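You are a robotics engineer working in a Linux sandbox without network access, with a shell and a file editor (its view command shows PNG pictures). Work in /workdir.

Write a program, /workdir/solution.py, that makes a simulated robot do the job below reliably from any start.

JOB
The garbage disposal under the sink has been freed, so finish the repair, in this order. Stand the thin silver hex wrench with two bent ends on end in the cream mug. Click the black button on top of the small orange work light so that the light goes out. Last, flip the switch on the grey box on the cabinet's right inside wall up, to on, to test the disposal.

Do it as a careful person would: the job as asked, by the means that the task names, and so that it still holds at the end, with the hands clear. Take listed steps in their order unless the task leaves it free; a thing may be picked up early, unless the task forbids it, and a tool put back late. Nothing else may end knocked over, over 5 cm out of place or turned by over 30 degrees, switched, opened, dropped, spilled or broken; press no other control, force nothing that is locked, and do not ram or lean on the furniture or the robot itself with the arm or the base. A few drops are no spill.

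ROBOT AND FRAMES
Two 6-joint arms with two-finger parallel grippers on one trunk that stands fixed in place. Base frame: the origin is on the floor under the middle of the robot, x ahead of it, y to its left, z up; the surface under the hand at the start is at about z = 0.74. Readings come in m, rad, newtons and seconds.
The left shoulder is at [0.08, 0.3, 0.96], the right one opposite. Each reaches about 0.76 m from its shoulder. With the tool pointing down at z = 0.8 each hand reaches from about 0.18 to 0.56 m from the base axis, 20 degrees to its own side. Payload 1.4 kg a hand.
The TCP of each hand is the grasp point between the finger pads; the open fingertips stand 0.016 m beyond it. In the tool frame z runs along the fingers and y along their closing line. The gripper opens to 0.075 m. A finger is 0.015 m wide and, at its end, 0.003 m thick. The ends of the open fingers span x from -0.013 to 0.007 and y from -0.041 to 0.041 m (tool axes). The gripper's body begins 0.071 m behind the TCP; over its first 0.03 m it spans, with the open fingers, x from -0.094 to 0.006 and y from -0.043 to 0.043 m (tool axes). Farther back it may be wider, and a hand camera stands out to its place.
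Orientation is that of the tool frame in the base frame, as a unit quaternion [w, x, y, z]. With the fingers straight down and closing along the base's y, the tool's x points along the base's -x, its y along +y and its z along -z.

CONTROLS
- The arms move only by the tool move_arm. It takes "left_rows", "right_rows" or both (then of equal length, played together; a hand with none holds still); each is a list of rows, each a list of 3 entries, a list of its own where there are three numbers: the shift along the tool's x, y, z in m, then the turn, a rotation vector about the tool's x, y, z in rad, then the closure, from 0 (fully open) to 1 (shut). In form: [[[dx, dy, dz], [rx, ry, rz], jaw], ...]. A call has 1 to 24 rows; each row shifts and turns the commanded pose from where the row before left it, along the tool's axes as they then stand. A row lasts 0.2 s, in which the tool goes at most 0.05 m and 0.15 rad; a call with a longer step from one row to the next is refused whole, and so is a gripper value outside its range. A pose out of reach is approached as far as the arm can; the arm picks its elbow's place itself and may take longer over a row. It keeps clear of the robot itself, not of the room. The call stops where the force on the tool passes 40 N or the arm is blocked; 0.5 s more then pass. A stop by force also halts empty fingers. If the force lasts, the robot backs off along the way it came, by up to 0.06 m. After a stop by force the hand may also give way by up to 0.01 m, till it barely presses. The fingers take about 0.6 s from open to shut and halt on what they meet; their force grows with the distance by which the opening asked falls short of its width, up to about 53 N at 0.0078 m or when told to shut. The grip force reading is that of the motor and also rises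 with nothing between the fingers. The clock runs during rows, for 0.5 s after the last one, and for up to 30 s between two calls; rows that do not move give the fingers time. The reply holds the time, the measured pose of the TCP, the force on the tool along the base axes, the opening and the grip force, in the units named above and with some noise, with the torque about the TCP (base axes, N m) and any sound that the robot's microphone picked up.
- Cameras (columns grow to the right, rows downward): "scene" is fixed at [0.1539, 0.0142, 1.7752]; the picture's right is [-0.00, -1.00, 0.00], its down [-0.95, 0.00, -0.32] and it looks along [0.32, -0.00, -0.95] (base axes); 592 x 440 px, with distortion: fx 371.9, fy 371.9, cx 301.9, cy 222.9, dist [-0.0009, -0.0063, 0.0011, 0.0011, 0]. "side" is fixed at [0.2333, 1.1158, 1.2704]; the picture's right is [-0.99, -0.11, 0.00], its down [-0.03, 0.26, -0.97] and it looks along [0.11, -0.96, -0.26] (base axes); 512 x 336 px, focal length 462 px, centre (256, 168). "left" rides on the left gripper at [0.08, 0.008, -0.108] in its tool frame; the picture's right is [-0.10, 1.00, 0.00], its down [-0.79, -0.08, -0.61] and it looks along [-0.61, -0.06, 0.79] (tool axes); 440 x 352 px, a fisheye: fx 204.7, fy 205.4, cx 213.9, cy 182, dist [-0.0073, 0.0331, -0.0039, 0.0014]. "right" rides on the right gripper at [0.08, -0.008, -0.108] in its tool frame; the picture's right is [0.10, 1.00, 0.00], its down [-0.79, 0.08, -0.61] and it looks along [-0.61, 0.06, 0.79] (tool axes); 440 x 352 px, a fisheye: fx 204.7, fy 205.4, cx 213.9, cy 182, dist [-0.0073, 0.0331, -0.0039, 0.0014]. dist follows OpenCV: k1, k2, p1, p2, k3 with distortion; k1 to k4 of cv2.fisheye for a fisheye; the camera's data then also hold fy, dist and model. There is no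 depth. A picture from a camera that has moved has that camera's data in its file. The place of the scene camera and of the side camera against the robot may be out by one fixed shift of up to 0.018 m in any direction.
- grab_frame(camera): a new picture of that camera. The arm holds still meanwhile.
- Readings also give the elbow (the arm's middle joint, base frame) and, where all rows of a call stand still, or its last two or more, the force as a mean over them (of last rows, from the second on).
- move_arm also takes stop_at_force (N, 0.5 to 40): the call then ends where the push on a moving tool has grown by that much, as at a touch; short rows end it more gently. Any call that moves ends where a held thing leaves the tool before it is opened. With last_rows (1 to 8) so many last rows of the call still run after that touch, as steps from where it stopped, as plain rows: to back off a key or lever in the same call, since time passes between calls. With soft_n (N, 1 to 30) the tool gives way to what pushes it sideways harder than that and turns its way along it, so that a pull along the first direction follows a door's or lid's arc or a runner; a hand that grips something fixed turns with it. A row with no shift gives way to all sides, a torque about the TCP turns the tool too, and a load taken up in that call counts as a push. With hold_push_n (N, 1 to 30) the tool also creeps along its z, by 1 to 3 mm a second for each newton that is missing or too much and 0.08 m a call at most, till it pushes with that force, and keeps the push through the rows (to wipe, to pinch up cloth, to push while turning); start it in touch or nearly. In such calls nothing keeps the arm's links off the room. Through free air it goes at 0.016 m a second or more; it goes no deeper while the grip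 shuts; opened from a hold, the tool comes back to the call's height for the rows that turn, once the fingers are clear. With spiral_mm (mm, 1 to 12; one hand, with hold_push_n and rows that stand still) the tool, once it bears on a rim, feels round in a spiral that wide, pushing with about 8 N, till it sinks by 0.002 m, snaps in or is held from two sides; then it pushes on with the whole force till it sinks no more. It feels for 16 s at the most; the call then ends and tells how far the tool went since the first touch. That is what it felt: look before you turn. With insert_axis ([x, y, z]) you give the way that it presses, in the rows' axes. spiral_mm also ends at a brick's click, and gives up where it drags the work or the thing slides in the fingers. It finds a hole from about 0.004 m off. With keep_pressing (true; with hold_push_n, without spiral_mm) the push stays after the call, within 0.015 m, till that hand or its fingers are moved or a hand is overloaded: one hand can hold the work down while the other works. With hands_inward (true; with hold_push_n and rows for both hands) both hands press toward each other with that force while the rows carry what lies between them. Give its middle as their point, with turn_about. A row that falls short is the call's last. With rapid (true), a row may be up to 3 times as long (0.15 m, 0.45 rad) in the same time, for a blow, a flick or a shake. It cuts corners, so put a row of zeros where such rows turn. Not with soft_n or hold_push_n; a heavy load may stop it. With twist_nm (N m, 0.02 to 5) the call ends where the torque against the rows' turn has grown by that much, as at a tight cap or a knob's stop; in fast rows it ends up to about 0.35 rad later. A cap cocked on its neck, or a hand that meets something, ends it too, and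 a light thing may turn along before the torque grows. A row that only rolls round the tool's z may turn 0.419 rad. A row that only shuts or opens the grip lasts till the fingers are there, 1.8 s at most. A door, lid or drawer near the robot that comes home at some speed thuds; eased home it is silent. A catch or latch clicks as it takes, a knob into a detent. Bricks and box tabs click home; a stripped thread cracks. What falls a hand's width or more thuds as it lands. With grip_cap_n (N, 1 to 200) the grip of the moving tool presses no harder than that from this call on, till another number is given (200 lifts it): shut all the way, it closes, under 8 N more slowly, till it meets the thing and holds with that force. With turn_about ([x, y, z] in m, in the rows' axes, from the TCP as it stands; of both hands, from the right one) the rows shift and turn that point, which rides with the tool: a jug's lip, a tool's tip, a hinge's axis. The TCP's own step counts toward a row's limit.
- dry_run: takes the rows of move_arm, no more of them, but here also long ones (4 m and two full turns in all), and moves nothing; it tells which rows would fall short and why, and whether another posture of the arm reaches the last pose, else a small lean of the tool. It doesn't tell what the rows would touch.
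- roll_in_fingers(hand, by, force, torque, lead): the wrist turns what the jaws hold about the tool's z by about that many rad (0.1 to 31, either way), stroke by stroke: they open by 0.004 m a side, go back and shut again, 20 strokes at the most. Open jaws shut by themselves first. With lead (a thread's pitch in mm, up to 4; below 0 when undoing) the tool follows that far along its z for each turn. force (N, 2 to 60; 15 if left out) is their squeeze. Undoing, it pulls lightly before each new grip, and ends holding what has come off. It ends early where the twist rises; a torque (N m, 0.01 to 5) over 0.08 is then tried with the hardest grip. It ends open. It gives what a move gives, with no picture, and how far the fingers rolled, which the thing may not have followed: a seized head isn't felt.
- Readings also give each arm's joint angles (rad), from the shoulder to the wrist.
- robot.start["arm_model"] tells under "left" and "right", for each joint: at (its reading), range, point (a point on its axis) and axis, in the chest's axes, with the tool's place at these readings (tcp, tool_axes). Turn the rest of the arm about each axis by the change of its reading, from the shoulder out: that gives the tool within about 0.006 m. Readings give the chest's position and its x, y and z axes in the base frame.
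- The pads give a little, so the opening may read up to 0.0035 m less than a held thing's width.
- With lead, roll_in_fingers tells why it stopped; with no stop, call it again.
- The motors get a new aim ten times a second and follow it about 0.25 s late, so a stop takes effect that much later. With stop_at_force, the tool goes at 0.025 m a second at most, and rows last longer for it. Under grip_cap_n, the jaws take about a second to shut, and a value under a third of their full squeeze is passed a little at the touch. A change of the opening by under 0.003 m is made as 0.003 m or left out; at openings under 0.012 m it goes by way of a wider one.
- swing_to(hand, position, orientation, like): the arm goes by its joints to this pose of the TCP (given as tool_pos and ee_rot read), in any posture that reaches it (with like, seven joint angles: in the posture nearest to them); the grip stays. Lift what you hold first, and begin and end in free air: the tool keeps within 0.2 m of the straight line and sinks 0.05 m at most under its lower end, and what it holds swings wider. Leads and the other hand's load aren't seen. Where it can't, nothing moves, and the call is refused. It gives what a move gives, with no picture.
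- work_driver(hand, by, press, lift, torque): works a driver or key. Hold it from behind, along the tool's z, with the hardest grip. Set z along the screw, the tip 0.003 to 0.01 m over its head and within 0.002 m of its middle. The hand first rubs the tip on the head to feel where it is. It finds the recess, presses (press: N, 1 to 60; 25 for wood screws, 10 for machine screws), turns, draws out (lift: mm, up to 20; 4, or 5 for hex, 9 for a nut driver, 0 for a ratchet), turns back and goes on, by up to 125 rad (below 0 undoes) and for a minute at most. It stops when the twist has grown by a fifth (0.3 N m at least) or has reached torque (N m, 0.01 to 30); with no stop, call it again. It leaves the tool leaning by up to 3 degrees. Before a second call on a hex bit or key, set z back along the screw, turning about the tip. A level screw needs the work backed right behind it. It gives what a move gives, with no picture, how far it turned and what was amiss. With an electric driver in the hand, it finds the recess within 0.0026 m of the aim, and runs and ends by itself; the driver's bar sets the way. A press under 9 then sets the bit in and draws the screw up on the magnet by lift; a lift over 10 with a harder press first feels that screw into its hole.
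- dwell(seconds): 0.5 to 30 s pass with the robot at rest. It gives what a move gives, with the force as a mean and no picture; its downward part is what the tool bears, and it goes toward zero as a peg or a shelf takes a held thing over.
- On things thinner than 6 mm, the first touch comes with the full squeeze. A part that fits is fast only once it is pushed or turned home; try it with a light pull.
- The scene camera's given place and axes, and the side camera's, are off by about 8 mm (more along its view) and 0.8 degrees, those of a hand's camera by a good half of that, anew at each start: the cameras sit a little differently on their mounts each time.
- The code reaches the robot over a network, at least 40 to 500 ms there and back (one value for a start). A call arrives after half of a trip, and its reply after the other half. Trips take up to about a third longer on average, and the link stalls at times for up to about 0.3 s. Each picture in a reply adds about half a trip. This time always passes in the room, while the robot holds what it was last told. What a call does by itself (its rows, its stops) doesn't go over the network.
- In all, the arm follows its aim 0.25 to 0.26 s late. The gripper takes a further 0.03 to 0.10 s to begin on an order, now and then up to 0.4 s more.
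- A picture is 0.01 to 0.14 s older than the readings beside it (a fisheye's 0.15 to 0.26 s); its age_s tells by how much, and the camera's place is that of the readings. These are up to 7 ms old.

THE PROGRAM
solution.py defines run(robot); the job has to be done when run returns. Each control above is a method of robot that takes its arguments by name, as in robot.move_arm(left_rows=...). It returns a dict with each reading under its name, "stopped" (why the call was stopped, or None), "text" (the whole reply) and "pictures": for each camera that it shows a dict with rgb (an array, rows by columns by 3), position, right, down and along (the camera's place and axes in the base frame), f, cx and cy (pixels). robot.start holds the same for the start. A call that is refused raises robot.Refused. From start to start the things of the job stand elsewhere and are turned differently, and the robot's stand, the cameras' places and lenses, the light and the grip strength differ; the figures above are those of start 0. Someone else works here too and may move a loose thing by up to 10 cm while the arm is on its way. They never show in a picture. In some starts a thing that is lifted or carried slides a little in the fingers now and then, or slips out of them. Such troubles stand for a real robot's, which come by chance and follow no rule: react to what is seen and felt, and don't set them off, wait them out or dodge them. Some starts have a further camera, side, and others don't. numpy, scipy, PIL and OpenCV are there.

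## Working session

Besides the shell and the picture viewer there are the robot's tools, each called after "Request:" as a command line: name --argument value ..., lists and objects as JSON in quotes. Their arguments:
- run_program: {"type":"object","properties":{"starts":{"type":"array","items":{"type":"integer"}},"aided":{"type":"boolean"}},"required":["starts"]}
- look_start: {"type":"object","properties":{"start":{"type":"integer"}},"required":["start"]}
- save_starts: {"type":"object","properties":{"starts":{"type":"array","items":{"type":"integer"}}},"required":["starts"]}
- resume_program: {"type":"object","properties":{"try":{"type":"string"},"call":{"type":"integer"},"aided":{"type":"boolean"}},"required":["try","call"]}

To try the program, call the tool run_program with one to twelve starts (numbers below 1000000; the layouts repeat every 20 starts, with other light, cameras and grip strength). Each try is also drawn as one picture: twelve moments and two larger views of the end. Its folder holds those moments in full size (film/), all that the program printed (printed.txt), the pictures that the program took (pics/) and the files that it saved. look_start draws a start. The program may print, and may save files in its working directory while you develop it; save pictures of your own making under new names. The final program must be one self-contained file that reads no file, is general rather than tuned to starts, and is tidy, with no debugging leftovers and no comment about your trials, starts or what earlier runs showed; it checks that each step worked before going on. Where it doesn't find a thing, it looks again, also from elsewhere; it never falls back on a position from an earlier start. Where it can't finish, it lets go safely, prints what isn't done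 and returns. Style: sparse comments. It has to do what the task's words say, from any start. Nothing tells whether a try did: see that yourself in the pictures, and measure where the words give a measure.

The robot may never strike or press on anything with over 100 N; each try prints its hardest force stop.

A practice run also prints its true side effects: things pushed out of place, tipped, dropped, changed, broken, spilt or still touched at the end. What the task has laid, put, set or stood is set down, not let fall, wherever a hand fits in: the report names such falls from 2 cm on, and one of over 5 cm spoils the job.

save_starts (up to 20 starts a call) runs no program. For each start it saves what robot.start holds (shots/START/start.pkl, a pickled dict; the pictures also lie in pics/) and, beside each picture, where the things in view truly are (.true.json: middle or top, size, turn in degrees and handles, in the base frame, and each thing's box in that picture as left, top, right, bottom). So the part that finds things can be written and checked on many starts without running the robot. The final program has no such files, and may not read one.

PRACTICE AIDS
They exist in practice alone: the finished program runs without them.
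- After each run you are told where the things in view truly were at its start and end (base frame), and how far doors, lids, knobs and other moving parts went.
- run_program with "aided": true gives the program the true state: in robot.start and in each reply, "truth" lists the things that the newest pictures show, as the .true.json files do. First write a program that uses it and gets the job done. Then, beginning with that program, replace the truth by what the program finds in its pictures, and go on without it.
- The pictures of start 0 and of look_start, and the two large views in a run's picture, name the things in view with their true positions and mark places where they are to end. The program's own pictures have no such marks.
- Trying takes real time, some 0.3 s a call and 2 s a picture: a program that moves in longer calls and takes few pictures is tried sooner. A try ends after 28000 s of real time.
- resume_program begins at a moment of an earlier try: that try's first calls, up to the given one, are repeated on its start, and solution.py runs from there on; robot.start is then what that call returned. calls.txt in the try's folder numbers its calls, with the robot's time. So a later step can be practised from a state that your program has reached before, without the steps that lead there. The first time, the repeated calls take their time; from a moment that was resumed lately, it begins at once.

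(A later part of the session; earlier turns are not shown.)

View /workdir/pics/o.png

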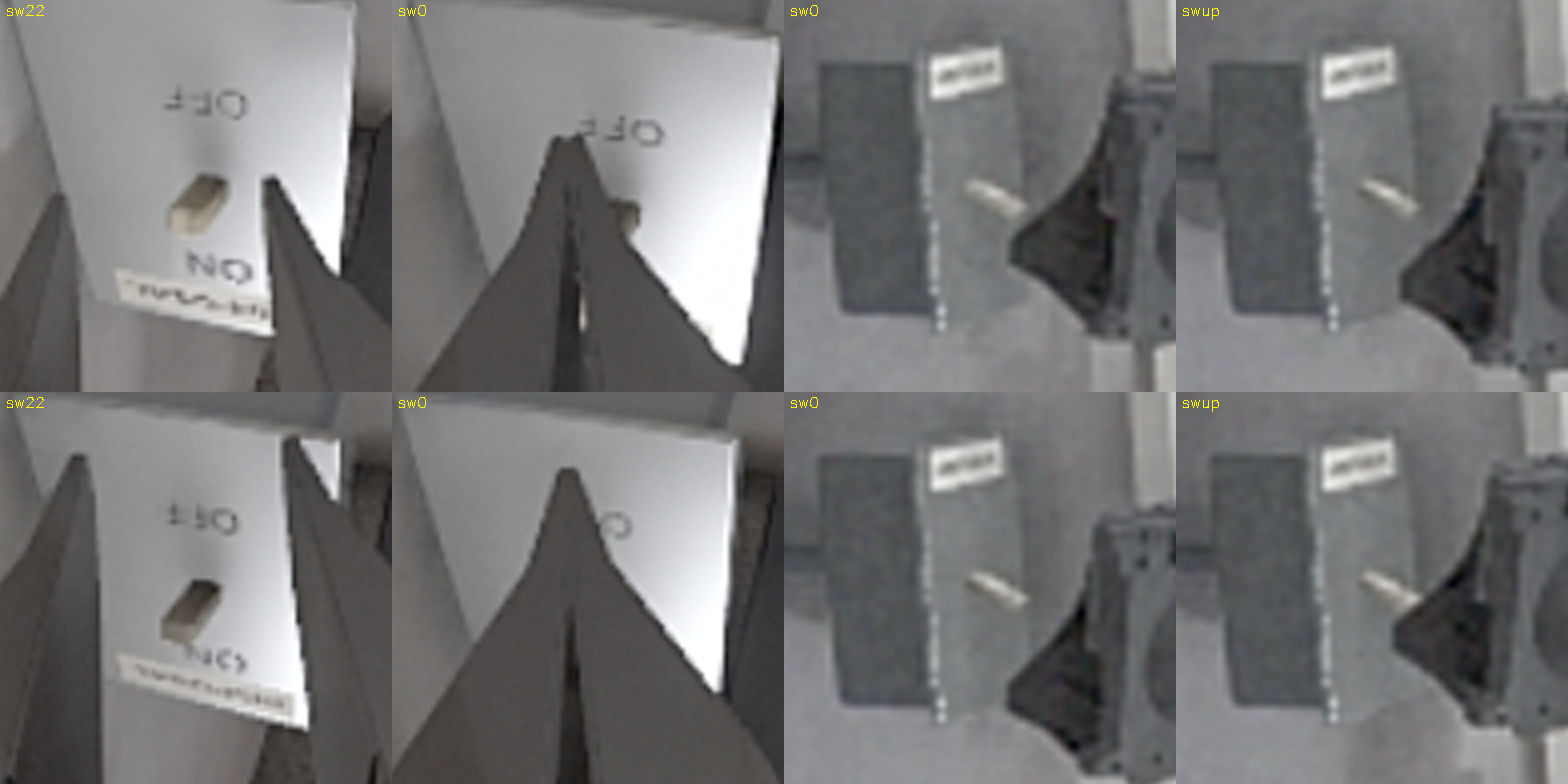

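```bash
cd /workdir/dev && ls -la && cat p1_geom.py
```

```text
total 176
drwxr-xr-x 2 agent agent 4096 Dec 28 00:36 .
drwxr-xr-x 7 agent agent 4096 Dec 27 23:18 ..
-rw-r--r-- 1 agent agent 5838 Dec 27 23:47 aided1.py
-rw-r--r-- 1 agent agent 1418 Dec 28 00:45 aidlib.py
-rw-r--r-- 1 agent agent 1476 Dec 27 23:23 cam.py
-rw-r--r-- 1 agent agent 1281 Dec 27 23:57 e1.py
-rw-r--r-- 1 agent agent 2366 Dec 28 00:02 e2.py
-rw-r--r-- 1 agent agent 3633 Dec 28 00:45 e3.py
-rw-r--r-- 1 agent agent  807 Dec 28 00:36 e4.py
-rw-r--r-- 1 agent agent 4185 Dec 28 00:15 fing.pkl
-rw-r--r-- 1 agent agent 1678 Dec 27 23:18 kin.py
-rw-r--r-- 1 agent agent 1441 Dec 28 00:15 lib.py
-rw-r--r-- 1 agent agent  250 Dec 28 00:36 mk4.sh
-rw-r--r-- 1 agent agent  968 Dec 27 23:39 ov.py
-rw-r--r-- 1 agent agent 9778 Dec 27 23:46 p1_geom.py
-rw-r--r-- 1 agent agent 8564 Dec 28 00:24 p2a_view.py
-rw-r--r-- 1 agent agent 3151 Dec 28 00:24 p2b_switch.py
-rw-r--r-- 1 agent agent 4884 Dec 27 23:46 p3_plan.py
-rw-r--r-- 1 agent agent 3665 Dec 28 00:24 p4_robot.py
-rw-r--r-- 1 agent agent 1990 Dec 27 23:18 probe1.py
-rw-r--r-- 1 agent agent 1091 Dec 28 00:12 t_fing.py
-rw-r--r-- 1 agent agent 1721 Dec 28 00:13 t_fing2.py
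-rw-r--r-- 1 agent agent 1345 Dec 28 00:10 t_fork.py
-rw-r--r-- 1 agent agent 1103 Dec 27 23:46 t_plan.py
-rw-r--r-- 1 agent agent 1062 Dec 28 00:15 t_plate.py
-rw-r--r-- 1 agent agent 2864 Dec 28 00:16 t_plate2.py
-rw-r--r-- 1 agent agent 4502 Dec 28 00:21 t_plate3.py
-rw-r--r-- 1 agent agent  717 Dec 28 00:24 t_plate4.py
-rw-r--r-- 1 agent agent 2311 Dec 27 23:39 util.py
-rw-r--r-- 1 agent agent  473 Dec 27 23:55 vlog.py
-rw-r--r-- 1 agent agent  644 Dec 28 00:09 z1.py
-rw-r--r-- 1 agent agent  409 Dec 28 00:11 z2.py
-rw-r--r-- 1 agent agent  732 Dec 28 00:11 z3.py
-rw-r--r-- 1 agent agent  859 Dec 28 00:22 z4.py
-rw-r--r-- 1 agent agent  369 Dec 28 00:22 z4.txt
-rw-r--r-- 1 agent agent  410 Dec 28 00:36 z5.py
"""Stand the hex wrench in the mug, click the work light off, flip the disposal switch on."""
import itertools
import re

import cv2
import numpy as np
from scipy import ndimage
from scipy.optimize import least_squares, minimize
from scipy.spatial.transform import Rotation

TABLE = 0.74
UP = np.array([0.0, 0.0, 1.0])
SIDE = {"left": 1.0, "right": -1.0}

# Sizes of the things, in metres.
SHAFT, LEG, ROD = 0.111, 0.027, 0.003
MUG_R, MUG_TOP, MUG_FLOOR = 0.0372, TABLE + 0.095, TABLE + 0.008
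BUTTON_R, BUTTON_TOP = 0.009, TABLE + 0.087
SWITCH_Z = TABLE + 0.30

# Points of the hand in the tool frame.
TIP = np.array([0.002, 0.0, 0.016])
PINCH = np.array([0.002, 0.0, 0.013])


class Trouble(Exception):
    """A step cannot go on."""


def rx(a):
    c, s = np.cos(a), np.sin(a)
    return np.array([[1, 0, 0], [0, c, -s], [0, s, c]])


def ry(a):
    c, s = np.cos(a), np.sin(a)
    return np.array([[c, 0, s], [0, 1, 0], [-s, 0, c]])


def rz(a):
    c, s = np.cos(a), np.sin(a)
    return np.array([[c, -s, 0], [s, c, 0], [0, 0, 1]])


def turn(vector):
    return cv2.Rodrigues(np.asarray(vector, float))[0]


def rotvec(matrix):
    return Rotation.from_matrix(matrix).as_rotvec()


def norm(v):
    return np.linalg.norm(v, axis=-1)


def wrap(a):
    return (a + np.pi) % (2 * np.pi) - np.pi


def heading(a):
    return np.array([np.cos(a), np.sin(a), 0.0])


def tool_frame(yaw, tilt, roll=0.0):
    """Fingers swung up from straight down by tilt toward yaw; the camera is then underneath."""
    return rz(yaw) @ ry(np.pi - tilt) @ rz(roll)


def placed(point, frame, offset):
    """The TCP pose that puts a point of the tool at a point of the room."""
    return point - frame @ offset, frame


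# ---------------------------------------------------------------- kinematics

Q_LOW = np.array([-2.0, -1.535, 0.245, -1.535, -1.535, -2.059])
Q_HIGH = np.array([2.0, 2.059, 3.054, 1.535, 1.535, 2.059])
UPPER, FORE, CRANK, NECK = 0.264, np.hypot(0.245, 0.06), np.arctan2(0.06, 0.245), 0.074
WRIST = np.array([-0.044, 0.0, -0.1663])
FLANGE = ry(np.pi / 2)
STIFFNESS = np.array([80.0, 80.0, 80.0, 10.0, 10.0, 10.0])


def root(hand):
    return np.array([0.06, 0.3 * SIDE[hand], 0.96])


def chain(hand, q):
    """Origins and frames of shoulder, elbow, wrist pitch, wrist centre and tool."""
    swing = rz(q[0])
    shoulder = root(hand) + 0.02 * swing[:, 0]
    upper = swing @ ry(q[1])
    elbow = shoulder + UPPER * upper[:, 2]
    fore = swing @ ry(q[1] + q[2] - np.pi / 2)
    pitch = elbow + fore @ [0.245, 0, 0.06]
    neck = fore @ ry(q[3])
    wrist = pitch + NECK * neck[:, 0]
    tool = neck @ rz(q[4]) @ rx(q[5]) @ FLANGE
    return (shoulder, upper), (elbow, fore), (pitch, neck), (wrist, neck), (wrist - tool @ WRIST, tool)


def forward(hand, q):
    return chain(hand, q)[-1]


def inverse(hand, p, frame):
    """Joint angles for a TCP pose, or None where it is out of reach."""
    w = p + frame @ WRIST - root(hand)
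    swing = np.arctan2(w[1], w[0])
    m = rz(-swing) @ frame @ FLANGE.T
    yaw, pitch = np.arcsin(np.clip(m[1, 0], -1, 1)), np.arctan2(-m[2, 0], m[0, 0])
    rest = (ry(pitch) @ rz(yaw)).T @ m
    r, z = np.hypot(w[0], w[1]) - 0.02 - NECK * np.cos(pitch), w[2] + NECK * np.sin(pitch)
    c = (r * r + z * z - UPPER ** 2 - FORE ** 2) / (2 * UPPER * FORE)
    if abs(c) > 1:
        return None
    bend = np.arccos(c)
    lift = np.arctan2(r, z) - np.arctan2(FORE * np.sin(bend), UPPER + FORE * np.cos(bend))
    q = np.array([swing, lift, bend + CRANK, wrap(pitch - lift - bend - CRANK + np.pi / 2), yaw,
                  np.arctan2(rest[2, 1], rest[1, 1])])
    return q if slack(q) >= 0 else None


def slack(q):
    return min((q - Q_LOW).min(), (Q_HIGH - q).min())


def jacobian(hand, q, offset):
    def at(v):
        p, frame = forward(hand, v)
        return p + frame @ offset
    return np.array([(at(q + d) - at(q - d)) / 2e-4 for d in np.eye(6) * 1e-4]).T


# ---------------------------------------------------------------- collision model

FINGER_BALLS = np.array([[-0.006, 0.004, -0.016, 0.011], [-0.012, 0.006, -0.042, 0.017],
                         [-0.046, 0.003, -0.051, 0.014], [-0.084, 0.003, -0.058, 0.011]])
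HAND_BALLS = np.array([[x, y, -0.088, 0.019] for x in (-0.012, -0.044, -0.076) for y in (-0.026, 0.026)]
                      + [[-0.044, 0, -0.12, 0.036], [-0.044, 0, -0.166, 0.036], [0.015, 0, -0.12, 0.01],
                         [0.04, 0, -0.12, 0.01], [0.062, 0, -0.12, 0.01], [0.089, 0, -0.12, 0.021]])
LINK_BALLS = (np.array([[0, 0, z, 0.042] for z in (0.0, 0.07, 0.14, 0.2, 0.264)]),
              np.array([[x, 0, 0.06, 0.038] for x in (0.04, 0.09, 0.14, 0.19)]),
              np.array([[0, 0, 0, 0.044]]), np.array([[0, 0, 0.066, 0.042]]))
ARM_BALL_COUNT = 9

# The cabinet about the switch's pivot (x inward, y left, z up): low and high corners of boxes.
CABINET = np.array([[[-0.082, -0.075, -0.3], [-0.06, -0.024, 0.32]],
                    [[-0.06, -0.075, -0.3], [0.5, -0.036, 0.32]],
                    [[-0.126, -0.29, -0.3], [-0.09, -0.062, 0.32]],
                    [[-0.142, -0.53, -0.3], [-0.09, -0.29, 0.32]],
                    [[-0.11, -0.075, 0.29], [0.5, 0.86, 0.5]],
                    [[-0.13, 0.78, -0.3], [0.5, 1.3, 0.32]],
                    [[0.12, -0.075, -0.3], [0.5, 0.86, 0.32]],
                    [[-0.003, -0.036, -0.058], [0.12, 0.036, 0.058]]])
TRUNK = np.array([[[-0.1, -0.42, 0.8], [0.16, 0.42, 0.862]], [[-0.07, -0.04, 0.86], [0.01, 0.04, 1.9]]])


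def balls(hand, q, opening=0.075, load=None):
    """Spheres (x, y, z, r) that cover the arm, the hand and what it holds."""
    fingers = [np.c_[FINGER_BALLS[:, 0], s * (FINGER_BALLS[:, 1] + opening / 2), FINGER_BALLS[:, 2:]] for s in (-1, 1)]
    tool = np.vstack([HAND_BALLS] + fingers + ([] if load is None else [load]))
    return np.vstack([np.c_[b[:, :3] @ frame.T + p, b[:, 3]]
                      for b, (p, frame) in zip(LINK_BALLS + (tool,), chain(hand, q))])


def box_distance(points, boxes):
    d = np.maximum(boxes[None, :, 0] - points[:, None], points[:, None] - boxes[None, :, 1])
    return (norm(np.maximum(d, 0)) + np.minimum(d.max(2), 0)).min(1)


def slab_distance(across, above):
    return np.hypot(np.maximum(across, 0), np.maximum(above, 0)) + np.minimum(np.maximum(across, above), 0)


class Room:
    """What the arms must keep off."""
    STEP, CORNER, SHAPE = 0.004, np.array([0.1, -0.7]), (200, 350)

    def __init__(self):
        self.cabinet = None
        self.posts = {}
        self.clutter = []
        self.arms = {}

    def lookup(self, field, points):
        cell = np.clip(np.rint((points[..., :2] - self.CORNER) / self.STEP).astype(int), 0, np.array(self.SHAPE) - 1)
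        return field[cell[..., 0], cell[..., 1]]

    def gaps(self, hand, spheres, skip=()):
        p = spheres[:, :3]
        d = p[:, 2] - TABLE
        if self.cabinet is not None and "cabinet" not in skip:
            pivot, frame = self.cabinet
            d = np.minimum(d, box_distance((p - pivot) @ frame, CABINET))
        for name, (centre, radius, top) in self.posts.items():
            if name not in skip:
                d = np.minimum(d, slab_distance(norm(p[:, :2] - centre[:2]) - radius, p[:, 2] - top))
        for field, top in self.clutter:
            d = np.minimum(d, slab_distance(self.lookup(field, p), p[:, 2] - top))
        for name, other in self.arms.items():
            if name != hand:
                d = np.minimum(d, (norm(p[:, None] - other[None, :, :3]) - other[None, :, 3]).min(1))
        outer = slice(ARM_BALL_COUNT, None)
        own = np.vstack([spheres[:4], np.r_[root(hand) - 0.06 * UP, 0.05]])
        d[outer] = np.minimum(d[outer], box_distance(p[outer], TRUNK))
        d[outer] = np.minimum(d[outer], (norm(p[outer, None] - own[None, :, :3]) - own[None, :, 3]).min(1))
        return d - spheres[:, 3]

    def gap(self, hand, q, opening=0.075, load=None, skip=()):
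        return self.gaps(hand, balls(hand, q, opening, load), skip).min()


def between(hand, a, b, straight):
    """Postures from a to b, by the joints or with the TCP on a straight line."""
    pa, pb = forward(hand, a)[0], forward(hand, b)[0]
    count = int(max(np.abs(b - a).max() / 0.05, norm(pb - pa) / 0.015)) + 2
    path = [a + t * (b - a) for t in np.linspace(0, 1, count)]
    if straight:
        path = [a] + [inverse(hand, pa + t * (pb - pa), forward(hand, q)[1])
                      for t, q in zip(np.linspace(0, 1, count)[1:-1], path[1:-1])] + [b]
        if any(q is None for q in path) or np.abs(np.diff(path, axis=0)).max() > 0.2:
            return None
    return path


def find_path(room, hand, start, goal, opening=0.075, load=None):
    """Postures from start to goal that keep off the room; None if there is no such way."""
    ends = [room.gaps(hand, balls(hand, q, opening, load)) for q in (start, goal)]

    def leg(a, b, need):
        for straight in (True, False):
            path = between(hand, a, b, straight)
            if path and all((room.gaps(hand, balls(hand, q, opening, load)) >= need).all() for q in path[1:-1]):
                return path

    rng = np.random.default_rng(0)
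    middle = (start + goal) / 2
    for margin in (0.035, 0.02):
        need = np.minimum(margin, np.minimum(*ends) - 0.003)
        path = leg(start, goal, need)
        if path:
            return path
        for spread in np.linspace(0.1, 0.9, 150):
            via = np.clip(middle + spread * rng.normal(size=6) * [0.6, 0.8, 0.8, 1, 0.5, 0.5], Q_LOW + 0.15, Q_HIGH - 0.2)
            if room.gap(hand, via, opening, load) > margin:
                first = leg(start, via, need)
                second = first and leg(via, goal, need)
                if second:
                    return first + second[1:]
    return None
```

```bash
cd /workdir/dev && cat p2a_view.py p2b_switch.py
```

```text
# ---------------------------------------------------------------- pictures

# Kinds of edge: the weight of any contrast, then of red, green and blue rising toward the inside of an outline.
ANY_EDGE = np.array([1.0, 0, 0, 0])
BRIGHTER = np.array([0, 1.0, 1.0, 1.0]) / 3
DARKER = -BRIGHTER
YELLOWER = np.array([0.4, 0.8, 0.8, -1.6])


class View:
    """A picture with its camera."""

    def __init__(self, picture):
        self.rgb = np.asarray(picture["rgb"], np.uint8)
        self.p = np.array(picture["position"], float)
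        u, _, v = np.linalg.svd(np.array([picture["right"], picture["down"], picture["along"]], float).T)
        self.frame = u @ v
        self.focal = np.array([picture["f"], picture.get("fy", picture["f"])])
        self.centre = np.array([picture["cx"], picture["cy"]])
        self.fisheye = picture.get("model") == "fisheye"
        self.dist = np.array(picture.get("dist", np.zeros(5)), float)
        self.log = np.log(self.rgb.astype(np.float32) + 12)
        smooth = cv2.GaussianBlur(self.log, (0, 0), 0.7)
        self.slopes = [np.gradient(smooth, axis=axis) for axis in (1, 0)]
        self.hidden = np.zeros(self.rgb.shape[:2], np.float32)

    def pix(self, points):
        local = (np.asarray(points, float) - self.p) @ self.frame
        x, y, z, k = local[..., 0], local[..., 1], local[..., 2], self.dist
        if self.fisheye:
            r = np.hypot(x, y) + 1e-12
            angle = np.arctan2(r, z)
            s = np.minimum(angle * angle, 2.5)
            gain = angle * (1 + s * (k[0] + s * (k[1] + s * (k[2] + s * k[3])))) / r
            x, y = x * gain, y * gain
        else:
            x, y = x / np.maximum(z, 1e-3), y / np.maximum(z, 1e-3)
            s = np.minimum(x * x + y * y, 1.5)
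            gain = 1 + s * (k[0] + s * (k[1] + s * k[4]))
            x, y = (x * gain + 2 * k[2] * x * y + k[3] * (s + 2 * x * x),
                    y * gain + 2 * k[3] * x * y + k[2] * (s + 2 * y * y))
        return np.stack([x, y], -1) * self.focal + self.centre

    def inside(self, pixels, margin=2):
        ok = ((pixels >= margin) & (pixels <= np.array(self.rgb.shape[1::-1]) - 1 - margin)).all(-1)
        return ok & (norm(pixels - self.centre) < self.focal[0] * 1.03 - margin) if self.fisheye else ok

    def clear(self, points):
        """Whether these points show in the picture, beside the hand's own fingers."""
        pixels = self.pix(points)
        return self.inside(pixels, 3) & (sample(self.hidden, pixels) < 0.1)

    def contrast(self, pixels, kind):
        """How strong an edge of the given kind runs along each stroke of pixels (..., point, xy)."""
        across = normals(pixels)
        dx, dy = (sample(slope, pixels).mean(-2) for slope in self.slopes)
        slope = dx * across[..., :1] + dy * across[..., 1:]
        value = kind[..., 0] * np.sqrt((slope ** 2).mean(-1)) + np.maximum((slope * kind[..., 1:]).sum(-1), 0)
        return value * self.inside(pixels).all(-1)

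    def edginess(self, outline, kind=ANY_EDGE, half=0.05):
        """From 0 to 1 for each stroke of an outline in the room: how clearly it lies on an edge."""
        value = self.contrast(self.pix(outline), kind)
        return value / (value + half)

    def snap(self, place, kind, start, prior, spread, reaches=(4, 2.5, 1.5)):
        """The parameters that lay the strokes place(parameters) on the edges next to them."""
        x = np.array(start, float)
        for reach in reaches:
            pixels = self.pix(place(x))
            across, offsets = normals(pixels), np.linspace(-reach, reach, 25)[:, None]
            value = self.contrast(pixels + (offsets[..., None] * across)[:, :, None], kind) * np.exp(-0.5 * (offsets / reach) ** 2)
            best, top = value.argmax(0), value.max(0)
            found, weight = pixels[:, 1] + offsets[best] * across, top / (top + 0.05) * (best % 24 > 0)

            def misses(x):
                return np.r_[weight * ((self.pix(place(x)[:, 1]) - found) * across).sum(1), 0.3 * (x - prior) / spread]
            x = least_squares(misses, x, loss="soft_l1", f_scale=0.25, x_scale=spread, max_nfev=25).x
        return x


def normals(pixels):
    along = pixels[..., -1, :] - pixels[..., 0, :]
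    return along[..., ::-1] * [-1, 1] / (norm(along)[..., None] + 1e-9)


def sample(image, pixels):
    flat = np.asarray(pixels, np.float32).reshape(-1, 2)
    grid = np.resize(flat, (len(flat) // 1024 + 1, 1024, 2))
    values = cv2.remap(image, grid, None, cv2.INTER_LINEAR, borderMode=cv2.BORDER_REPLICATE)
    return values.reshape((-1,) + image.shape[2:])[:len(flat)].reshape(pixels.shape[:-1] + image.shape[2:])


def strokes(corners, length):
    """A line through the corners, cut into strokes of three points."""
    corners = np.asarray(corners, float)
    parts = [np.linspace(a, b, 6 * max(1, round(norm(b - a) / length)) + 1)[1::2] for a, b in zip(corners, corners[1:])]
    return np.concatenate(parts).reshape(-1, 3, corners.shape[1])


def silhouette(view, corners, length):
    """Strokes round a convex body as this camera sees it, with the inside toward their normals."""
    order = cv2.convexHull(np.float32(view.pix(corners)), returnPoints=False)[:, 0]
    return strokes(corners[np.r_[order, order[0]]], length)


def moved(points, steps):
    """The points turned and shifted by each row of steps (shift, rotation vector)."""
    frames = Rotation.from_rotvec(steps[:, 3:6]).as_matrix()
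    flat = points.reshape(-1, 3) @ frames.transpose(0, 2, 1) + steps[:, None, :3]
    return flat.reshape((len(steps),) + points.shape)


def climb(score, start, spread, rounds=16, count=160):
    """The best parameters near start and their score, by a narrowing random search."""
    rng = np.random.default_rng(1)
    best = np.array(start, float)
    mean, cover = best, np.diag(np.square(spread))
    for _ in range(rounds):
        tries = np.vstack([best, mean, rng.multivariate_normal(mean, cover, count, method="eigh")])
        values = score(tries)
        top = tries[np.argsort(-values)[:count // 8]]
        cover = 0.3 * cover + 0.7 * (top - mean).T @ (top - mean) / len(top)
        best, mean = top[0], top.mean(0)
    return best, values.max()


def grid(*axes):
    return np.stack(np.meshgrid(*axes, indexing="ij"), -1).reshape(-1, len(axes))


FINGER = strokes([[-0.0396, 0, -0.0371], [-0.0245, 0, -0.0123], [-0.0059, 0, 0.0128], [0.0016, 0, 0.0144],
                  [0.006, 0.0024, 0.0166], [0.006, 0.0077, -0.0111], [0.006, 0.0134, -0.0255],
                  [0.006, 0.0218, -0.0453]], 0.008)


class HandEye:
    """A hand's camera, set true on the outline of the open fingers."""
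    SPREAD = np.array([0.003, 0.003, 0.006, 0.008, 0.008, 0.008])

    def __init__(self, picture, p, frame):
        view = View(picture)
        self.p, self.frame = frame.T @ (view.p - p), frame.T @ view.frame
        self.error = np.zeros(6)
        self.shots = []

    def learn(self, picture, opening):
        view = View(picture)
        view.p, view.frame = np.zeros(3), np.eye(3)
        finger = FINGER + [0, opening / 2, 0]
        self.shots.append((view, (np.vstack([finger, finger * [1, -1, 1]]) - self.p) @ self.frame))

        def score(steps):
            fit = np.mean([v.edginess(moved(outline, steps)).mean(1) for v, outline in self.shots], 0)
            return fit - 0.002 * ((steps / self.SPREAD) ** 2).sum(1)

        across = np.arange(-0.009, 0.0091, 0.001)
        steps = grid(across, across, np.arange(-0.018, 0.0181, 0.003), [0], [0], [0])
        self.error, value = climb(score, steps[score(steps).argmax()], [0.001, 0.001, 0.002] + [0.005] * 3)
        return value

    def view(self, picture, opening):
        """The picture with its camera set true, and the tool pose at which it was taken."""
        view = View(picture)
        frame = view.frame @ self.frame.T
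        view.tool = view.p - frame @ self.p, frame
        view.frame = view.frame @ turn(self.error[3:]).T
        view.p = view.p - view.frame @ self.error[:3]
        finger = np.vstack([FINGER.reshape(-1, 3), [[0.006, 0.024, -0.06], [0.006, 0.02, -0.1], [-0.04, 0, -0.1]]])
        shapes = [(finger + [0, opening / 2, 0]) * [1, side, 1] for side in (-1, 1)]
        shapes.append(np.array([[0.006, y, -0.055] for y in np.linspace(-0.06, 0.06, 7)] + [[0.006, 0.06, -0.15], [0.006, -0.06, -0.15]]))
        for shape in shapes:
            cv2.fillPoly(view.hidden, [np.int32(view.pix(shape @ frame.T + view.tool[0]))], 1)
        view.hidden = cv2.dilate(view.hidden, np.ones((5, 5), np.uint8))
        return view


# ---------------------------------------------------------------- the switch

# About the lever's pivot: x into the cabinet, y to the left, z up.
PLATE = grid([0], [-0.040, 0.030], [-0.054, 0.054])
LABEL = grid([0], [-0.0318, 0.0218], [0.038, 0.0514])
BOX = grid([0.002, 0.0423], [-0.0353, 0.0253], [-0.0495, 0.0495])
LEVER = grid([-0.024, 0], [-0.003, 0.003], [-0.0033, 0.0033])
OFF, ON = np.radians(-25), np.radians(25)


def switch_outline(view, pivot, axes, angle):
    """The switch's edges that this camera can see (about the pivot), and their kinds."""
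    eye = (view.p - pivot) @ axes

    def around(corners, length):
        return (silhouette(view, corners @ axes.T + pivot, length) - pivot) @ axes

    plate, label, box = around(PLATE, 0.012), around(LABEL, 0.008), around(BOX, 0.012)
    middle = box[:, 1]
    through = eye + (middle - eye) * (eye[0] / (eye[0] - middle[:, 0]))[:, None]
    beside = ((through < PLATE[0] - 0.003) | (through > PLATE[-1] + 0.003))[:, 1:].any(1)
    parts = [(plate, BRIGHTER), (label[label[:, 1, 2] < 0.051], YELLOWER * [2, 1, 1, 1]),
             (box[beside & (middle[:, 0] > 0.04) & (middle[:, 1] > -0.015)], DARKER)]
    if angle is not None:
        lever = around(LEVER @ ry(angle).T, 0.005)
        parts += [(lever[lever[:, 1, 0] < -0.003], YELLOWER)] * 2
    outline = np.concatenate([part for part, _ in parts])
    kind = np.concatenate([np.tile(kind, (len(part), 1)) for part, kind in parts])
    shown = view.clear(outline @ axes.T + pivot).all(1)
    return outline[shown], kind[shown]


def fit_switch(view, pivot, axes, doubt, angle=OFF):
    """Pivot, axes and score of the switch in a hand's picture, within doubt of where it is expected."""
    spread = np.r_[[doubt] * 3, [0.02 + 2 * doubt] * 3]
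    outline, kind = switch_outline(view, pivot, axes, angle)
    if len(outline) < 15:
        return pivot, axes, 0.0
    sight = (pivot - view.p) / norm(pivot - view.p)
    side = np.cross(sight, UP) / norm(np.cross(sight, UP))
    across = np.arange(-doubt, doubt, 0.006 * norm(pivot - view.p) + 0.0005)
    turns = np.linspace(-1, 1, 3 + 2 * (doubt > 0.02)) * (0.02 + 2.5 * doubt)
    steps = grid(across, across, np.linspace(-doubt, doubt, 5), turns)
    steps = np.c_[steps[:, :3] @ [side, np.cross(sight, side), sight], steps[:, 3:] * sight]

    def score(steps, outline, kind):
        return view.edginess(moved(outline @ axes.T, steps) + pivot, kind).mean(1) - 0.004 * ((steps / spread) ** 2).sum(1)

    values = np.concatenate([score(part, outline, kind) for part in np.array_split(steps, len(steps) // 2000 + 1)])
    fits = []
    for x in steps[np.argsort(-values)[[0, 1, 3, 8]]]:
        for reaches in ((4, 3), (2, 1.5)):
            outline, kind = switch_outline(view, pivot + x[:3], turn(x[3:]) @ axes, angle)
            if len(outline) < 15:
                break
            x = view.snap(lambda x: outline @ (turn(x[3:]) @ axes).T + pivot + x[:3], kind, x, 0, spread, reaches)
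        else:
            fits.append((pivot + x[:3], turn(x[3:]) @ axes, score(x[None], outline, kind)[0]))
    return max(fits, key=lambda fit: fit[2], default=(pivot, axes, 0.0))
```

```bash
cd /workdir/dev && cat p3_plan.py p4_robot.py
```

```text
# ---------------------------------------------------------------- choosing poses

GRIP_IN = 0.026
HOVER = 0.04
RAISE = 0.115


def merit(room, hand, poses, opening, skip=(), enough=0.035, least=0.008):
    """How well the arm can take these poses: up to 2, or None if it cannot."""
    worst_slack, worst_gap = 0.3, enough
    for pose in poses:
        q = inverse(hand, *pose)
        if q is None:
            return None
        worst_slack = min(worst_slack, slack(q))
        gaps = room.gaps(hand, balls(hand, q, opening), skip)
        worst_gap = min(worst_gap, np.delete(gaps, [-8, -7, -4, -3]).min(), gaps.min() + 0.012)
        if worst_slack < 0.08 or worst_gap < least:
            return None
    return worst_slack / 0.3 + worst_gap / enough


def pick_pose(centre, yaw, tilt, inset=GRIP_IN):
    """The hand on the lying wrench, whose free end points along yaw and toward the camera."""
    grip = np.r_[centre[:2], TABLE + ROD] - (SHAFT / 2 + ROD - inset) * heading(yaw)
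    return placed(grip, tool_frame(yaw + np.pi, -tilt), PINCH)


def lifted(pose, by):
    return pose[0] + by * UP, pose[1]


def pick_merit(room, hand, centre, yaw, tilt, inset=GRIP_IN):
    pose = pick_pose(centre, yaw, tilt, inset)
    low = merit(room, hand, [pose, lifted(pose, -0.0)], 0.03)
    high = low and merit(room, hand, [lifted(pose, HOVER), lifted(pose, 0.1)], 0.075)
    return high and min(low, high)


def stand_pose(mug, yaw, tilt, free_end):
    """The hand with the wrench's free end (tool frame) on the floor of the mug."""
    return placed(np.r_[mug[:2], MUG_FLOOR + ROD], tool_frame(yaw, tilt), free_end)


def best_stand(room, hand, mug, shaft, reach):
    """Merit, yaw and tilt for standing up a wrench that runs along shaft in the tool frame."""
    upright = np.arctan2(shaft[0], shaft[2])
    best = None
    for lean, yaw in itertools.product((0.2, 0.1), np.radians(np.arange(-170, 180, 10))):
        pose = stand_pose(mug, yaw, upright - lean, PINCH + reach * shaft)
        value = merit(room, hand, [pose, lifted(pose, RAISE), lifted(pose, 0.05)], 0.04, skip=("mug",))
        if value:
            q = inverse(hand, *pose)
            value -= 0.1 * abs(q[5]) + 0.1 * abs(q[4]) - lean
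            if best is None or value > best[0]:
                best = value, yaw, upright - lean
    return best


def held_shaft(tilt):
    return np.array([np.cos(tilt), 0, np.sin(tilt)])


def pick_options(room, centre, yaw, mug):
    """Ways to take the wrench so that the same hand can stand it in the mug, best first."""
    options = []
    for hand, tilt in itertools.product(SIDE, np.radians([18, 12, 6, 0])):
        picks = [(pick_merit(room, hand, centre, y, tilt), y) for y in (yaw, wrap(yaw + np.pi))]
        if any(value for value, _ in picks):
            stand = best_stand(room, hand, mug, held_shaft(tilt), SHAFT + ROD - GRIP_IN)
            options += [(min(value, stand[0]) + 0.3 * (value + stand[0]) + 0.5 * tilt, hand, y, tilt)
                        for value, y in picks if value and stand]
    return sorted(options, reverse=True)


def press_options(room, button):
    """Hand frames for pressing the button with the shut fingertips, best first."""
    options = []
    for hand, tilt, swing in itertools.product(SIDE, np.radians(np.arange(5, 66, 10)), np.radians(np.arange(-60, 61, 20))):
        away = button - root(hand)
        frame = tool_frame(np.arctan2(away[1], away[0]) + swing, tilt)
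        pose = placed(button, frame, TIP)
        value = merit(room, hand, [pose, lifted(pose, 0.06), lifted(pose, -0.015)], 0.0, skip=("light",))
        if value:
            options.append((value - 0.6 * abs(tilt - 0.1) - 0.3 * abs(swing), hand, frame))
    return sorted(options, key=lambda o: -o[0])


UNDER = np.array([-0.014, 0.0, -0.028])


def flip_options(room):
    """Hand frames for lifting the lever with the shut fingertips, best first."""
    pivot, axes = room.cabinet
    inward = np.arctan2(axes[1, 0], axes[0, 0])
    options = []
    for hand, yaw, rise, roll in itertools.product(SIDE, np.radians(np.arange(-48, 13, 4)),
                                                   np.radians([12, 16, 20, 25, 30]), np.radians([-20, 0, 20])):
        frame = tool_frame(inward + yaw, np.pi / 2 + rise, roll)
        postures = [inverse(hand, *placed(pivot + axes @ (UNDER + d), frame, TIP)) for d in ([0, 0, 0], [0, 0, 0.03], [-0.06, 0, 0])]
        if all(q is not None for q in postures):
            gap = min(np.delete(room.gaps(hand, balls(hand, q, 0.0)), [-8, -4]).min() for q in postures)
            room_left = min(slack(q) for q in postures)
            options.append((min(gap, 0.025) / 0.025 + 0.5 * min(room_left, 0.4) / 0.4 + 0.5 * rise - 0.3 * abs(roll) - 0.3 * abs(yaw + 0.2),
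                            hand, frame, gap, room_left, np.degrees([yaw, rise, roll])))
    return sorted(options, key=lambda o: -o[0])


# ---------------------------------------------------------------- driving the arms

class Arm:
    """One arm, with the pose it was last told to hold."""

    def __init__(self, job, hand):
        self.job, self.hand = job, hand
        self.p, self.frame = self.pose()
        self.jaw = 1 - self.opening() / 0.075

    def reading(self, name):
        return np.array(self.job.last[f"{self.hand}_{name}"], float)

    def opening(self):
        return float(self.reading("opening"))

    def joints(self):
        a, s = self.reading("joint angles"), SIDE[self.hand]
        return np.array([-s * a[0], a[1], a[3], a[4], s * (a[5] - np.pi / 2), -s * a[6]])

    def pose(self):
        return self.reading("tool_pos"), forward(self.hand, self.joints())[1]

    def point(self, offset):
        p, frame = self.pose()
        return p + frame @ offset

    def play(self, poses, opening=None, pace=0.03, **options):
        """Go through the poses; returns why the arm stopped early, or None."""
        if opening is not None:
            self.jaw = float(np.clip(1 - opening / 0.075, 0, 1))
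        steps, p, frame = [], self.p, self.frame
        for to_p, to_frame in poses:
            spin = rotvec(frame.T @ to_frame)
            count = max(1, int(np.ceil(max(norm(to_p - p), 0.3 * norm(spin)) / pace)))
            steps += [(p + (to_p - p) * t, frame @ turn(spin * t)) for t in np.arange(1, count + 1) / count]
            p, frame = to_p, to_frame
        for first in range(0, len(steps), 24):
            batch = [(self.p, self.frame)] + steps[first:first + 24]
            rows = [[(a[1].T @ (b[0] - a[0])).tolist(), rotvec(a[1].T @ b[1]).tolist(), self.jaw]
                    for a, b in zip(batch, batch[1:])]
            stopped = self.job.call("move_arm", **{f"{self.hand}_rows": rows}, **options)["stopped"]
            self.p, self.frame = batch[-1]
            if stopped and "now the measured one" in stopped:
                self.p, self.frame = self.pose()
            elif stopped:
                row = re.search(r"row (\d+)", stopped)
                k = min(int(row.group(1)), len(rows)) if row else len(rows)
                (a, self.frame), (b, _) = batch[k - 1], batch[k]
                line = (b - a) / max(norm(b - a), 1e-9)
                self.p = a + line * ((self.pose()[0] - a) @ line)
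            if stopped:
                return stopped
        return None

    def shift(self, by, **options):
        return self.play([(self.p + by, self.frame)], **options)

    def grip(self, opening):
        return self.play([(self.p, self.frame)], opening)

    def aim(self, point, offset, within=0.002, tries=5):
        """Correct the command until a point of the tool is measured at the given place."""
        for _ in range(tries):
            error = point - self.point(offset)
            if norm(error) < within:
                break
            self.shift(error * min(1.0, 0.03 / norm(error)), pace=0.012)

    def travel(self, pose, opening=None, load=None, pace=0.03):
        """Go to a pose through free air."""
        job = self.job
        job.room.arms = {name: balls(name, arm.joints()) for name, arm in job.arms.items()}
        goal = inverse(self.hand, *pose)
        start = np.clip(self.joints(), Q_LOW + 0.01, Q_HIGH - 0.01)
        path = goal is not None and find_path(job.room, self.hand, start, goal, max(self.opening(), opening or 0), load)
        if not path:
            raise Trouble(f"no clear way for the {self.hand} arm")
        stride = 2 if pace >= 0.03 else 1
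        poses = [forward(self.hand, q) for q in path[1:-1:stride]] + [pose]
        return self.play(poses, opening, pace)
```

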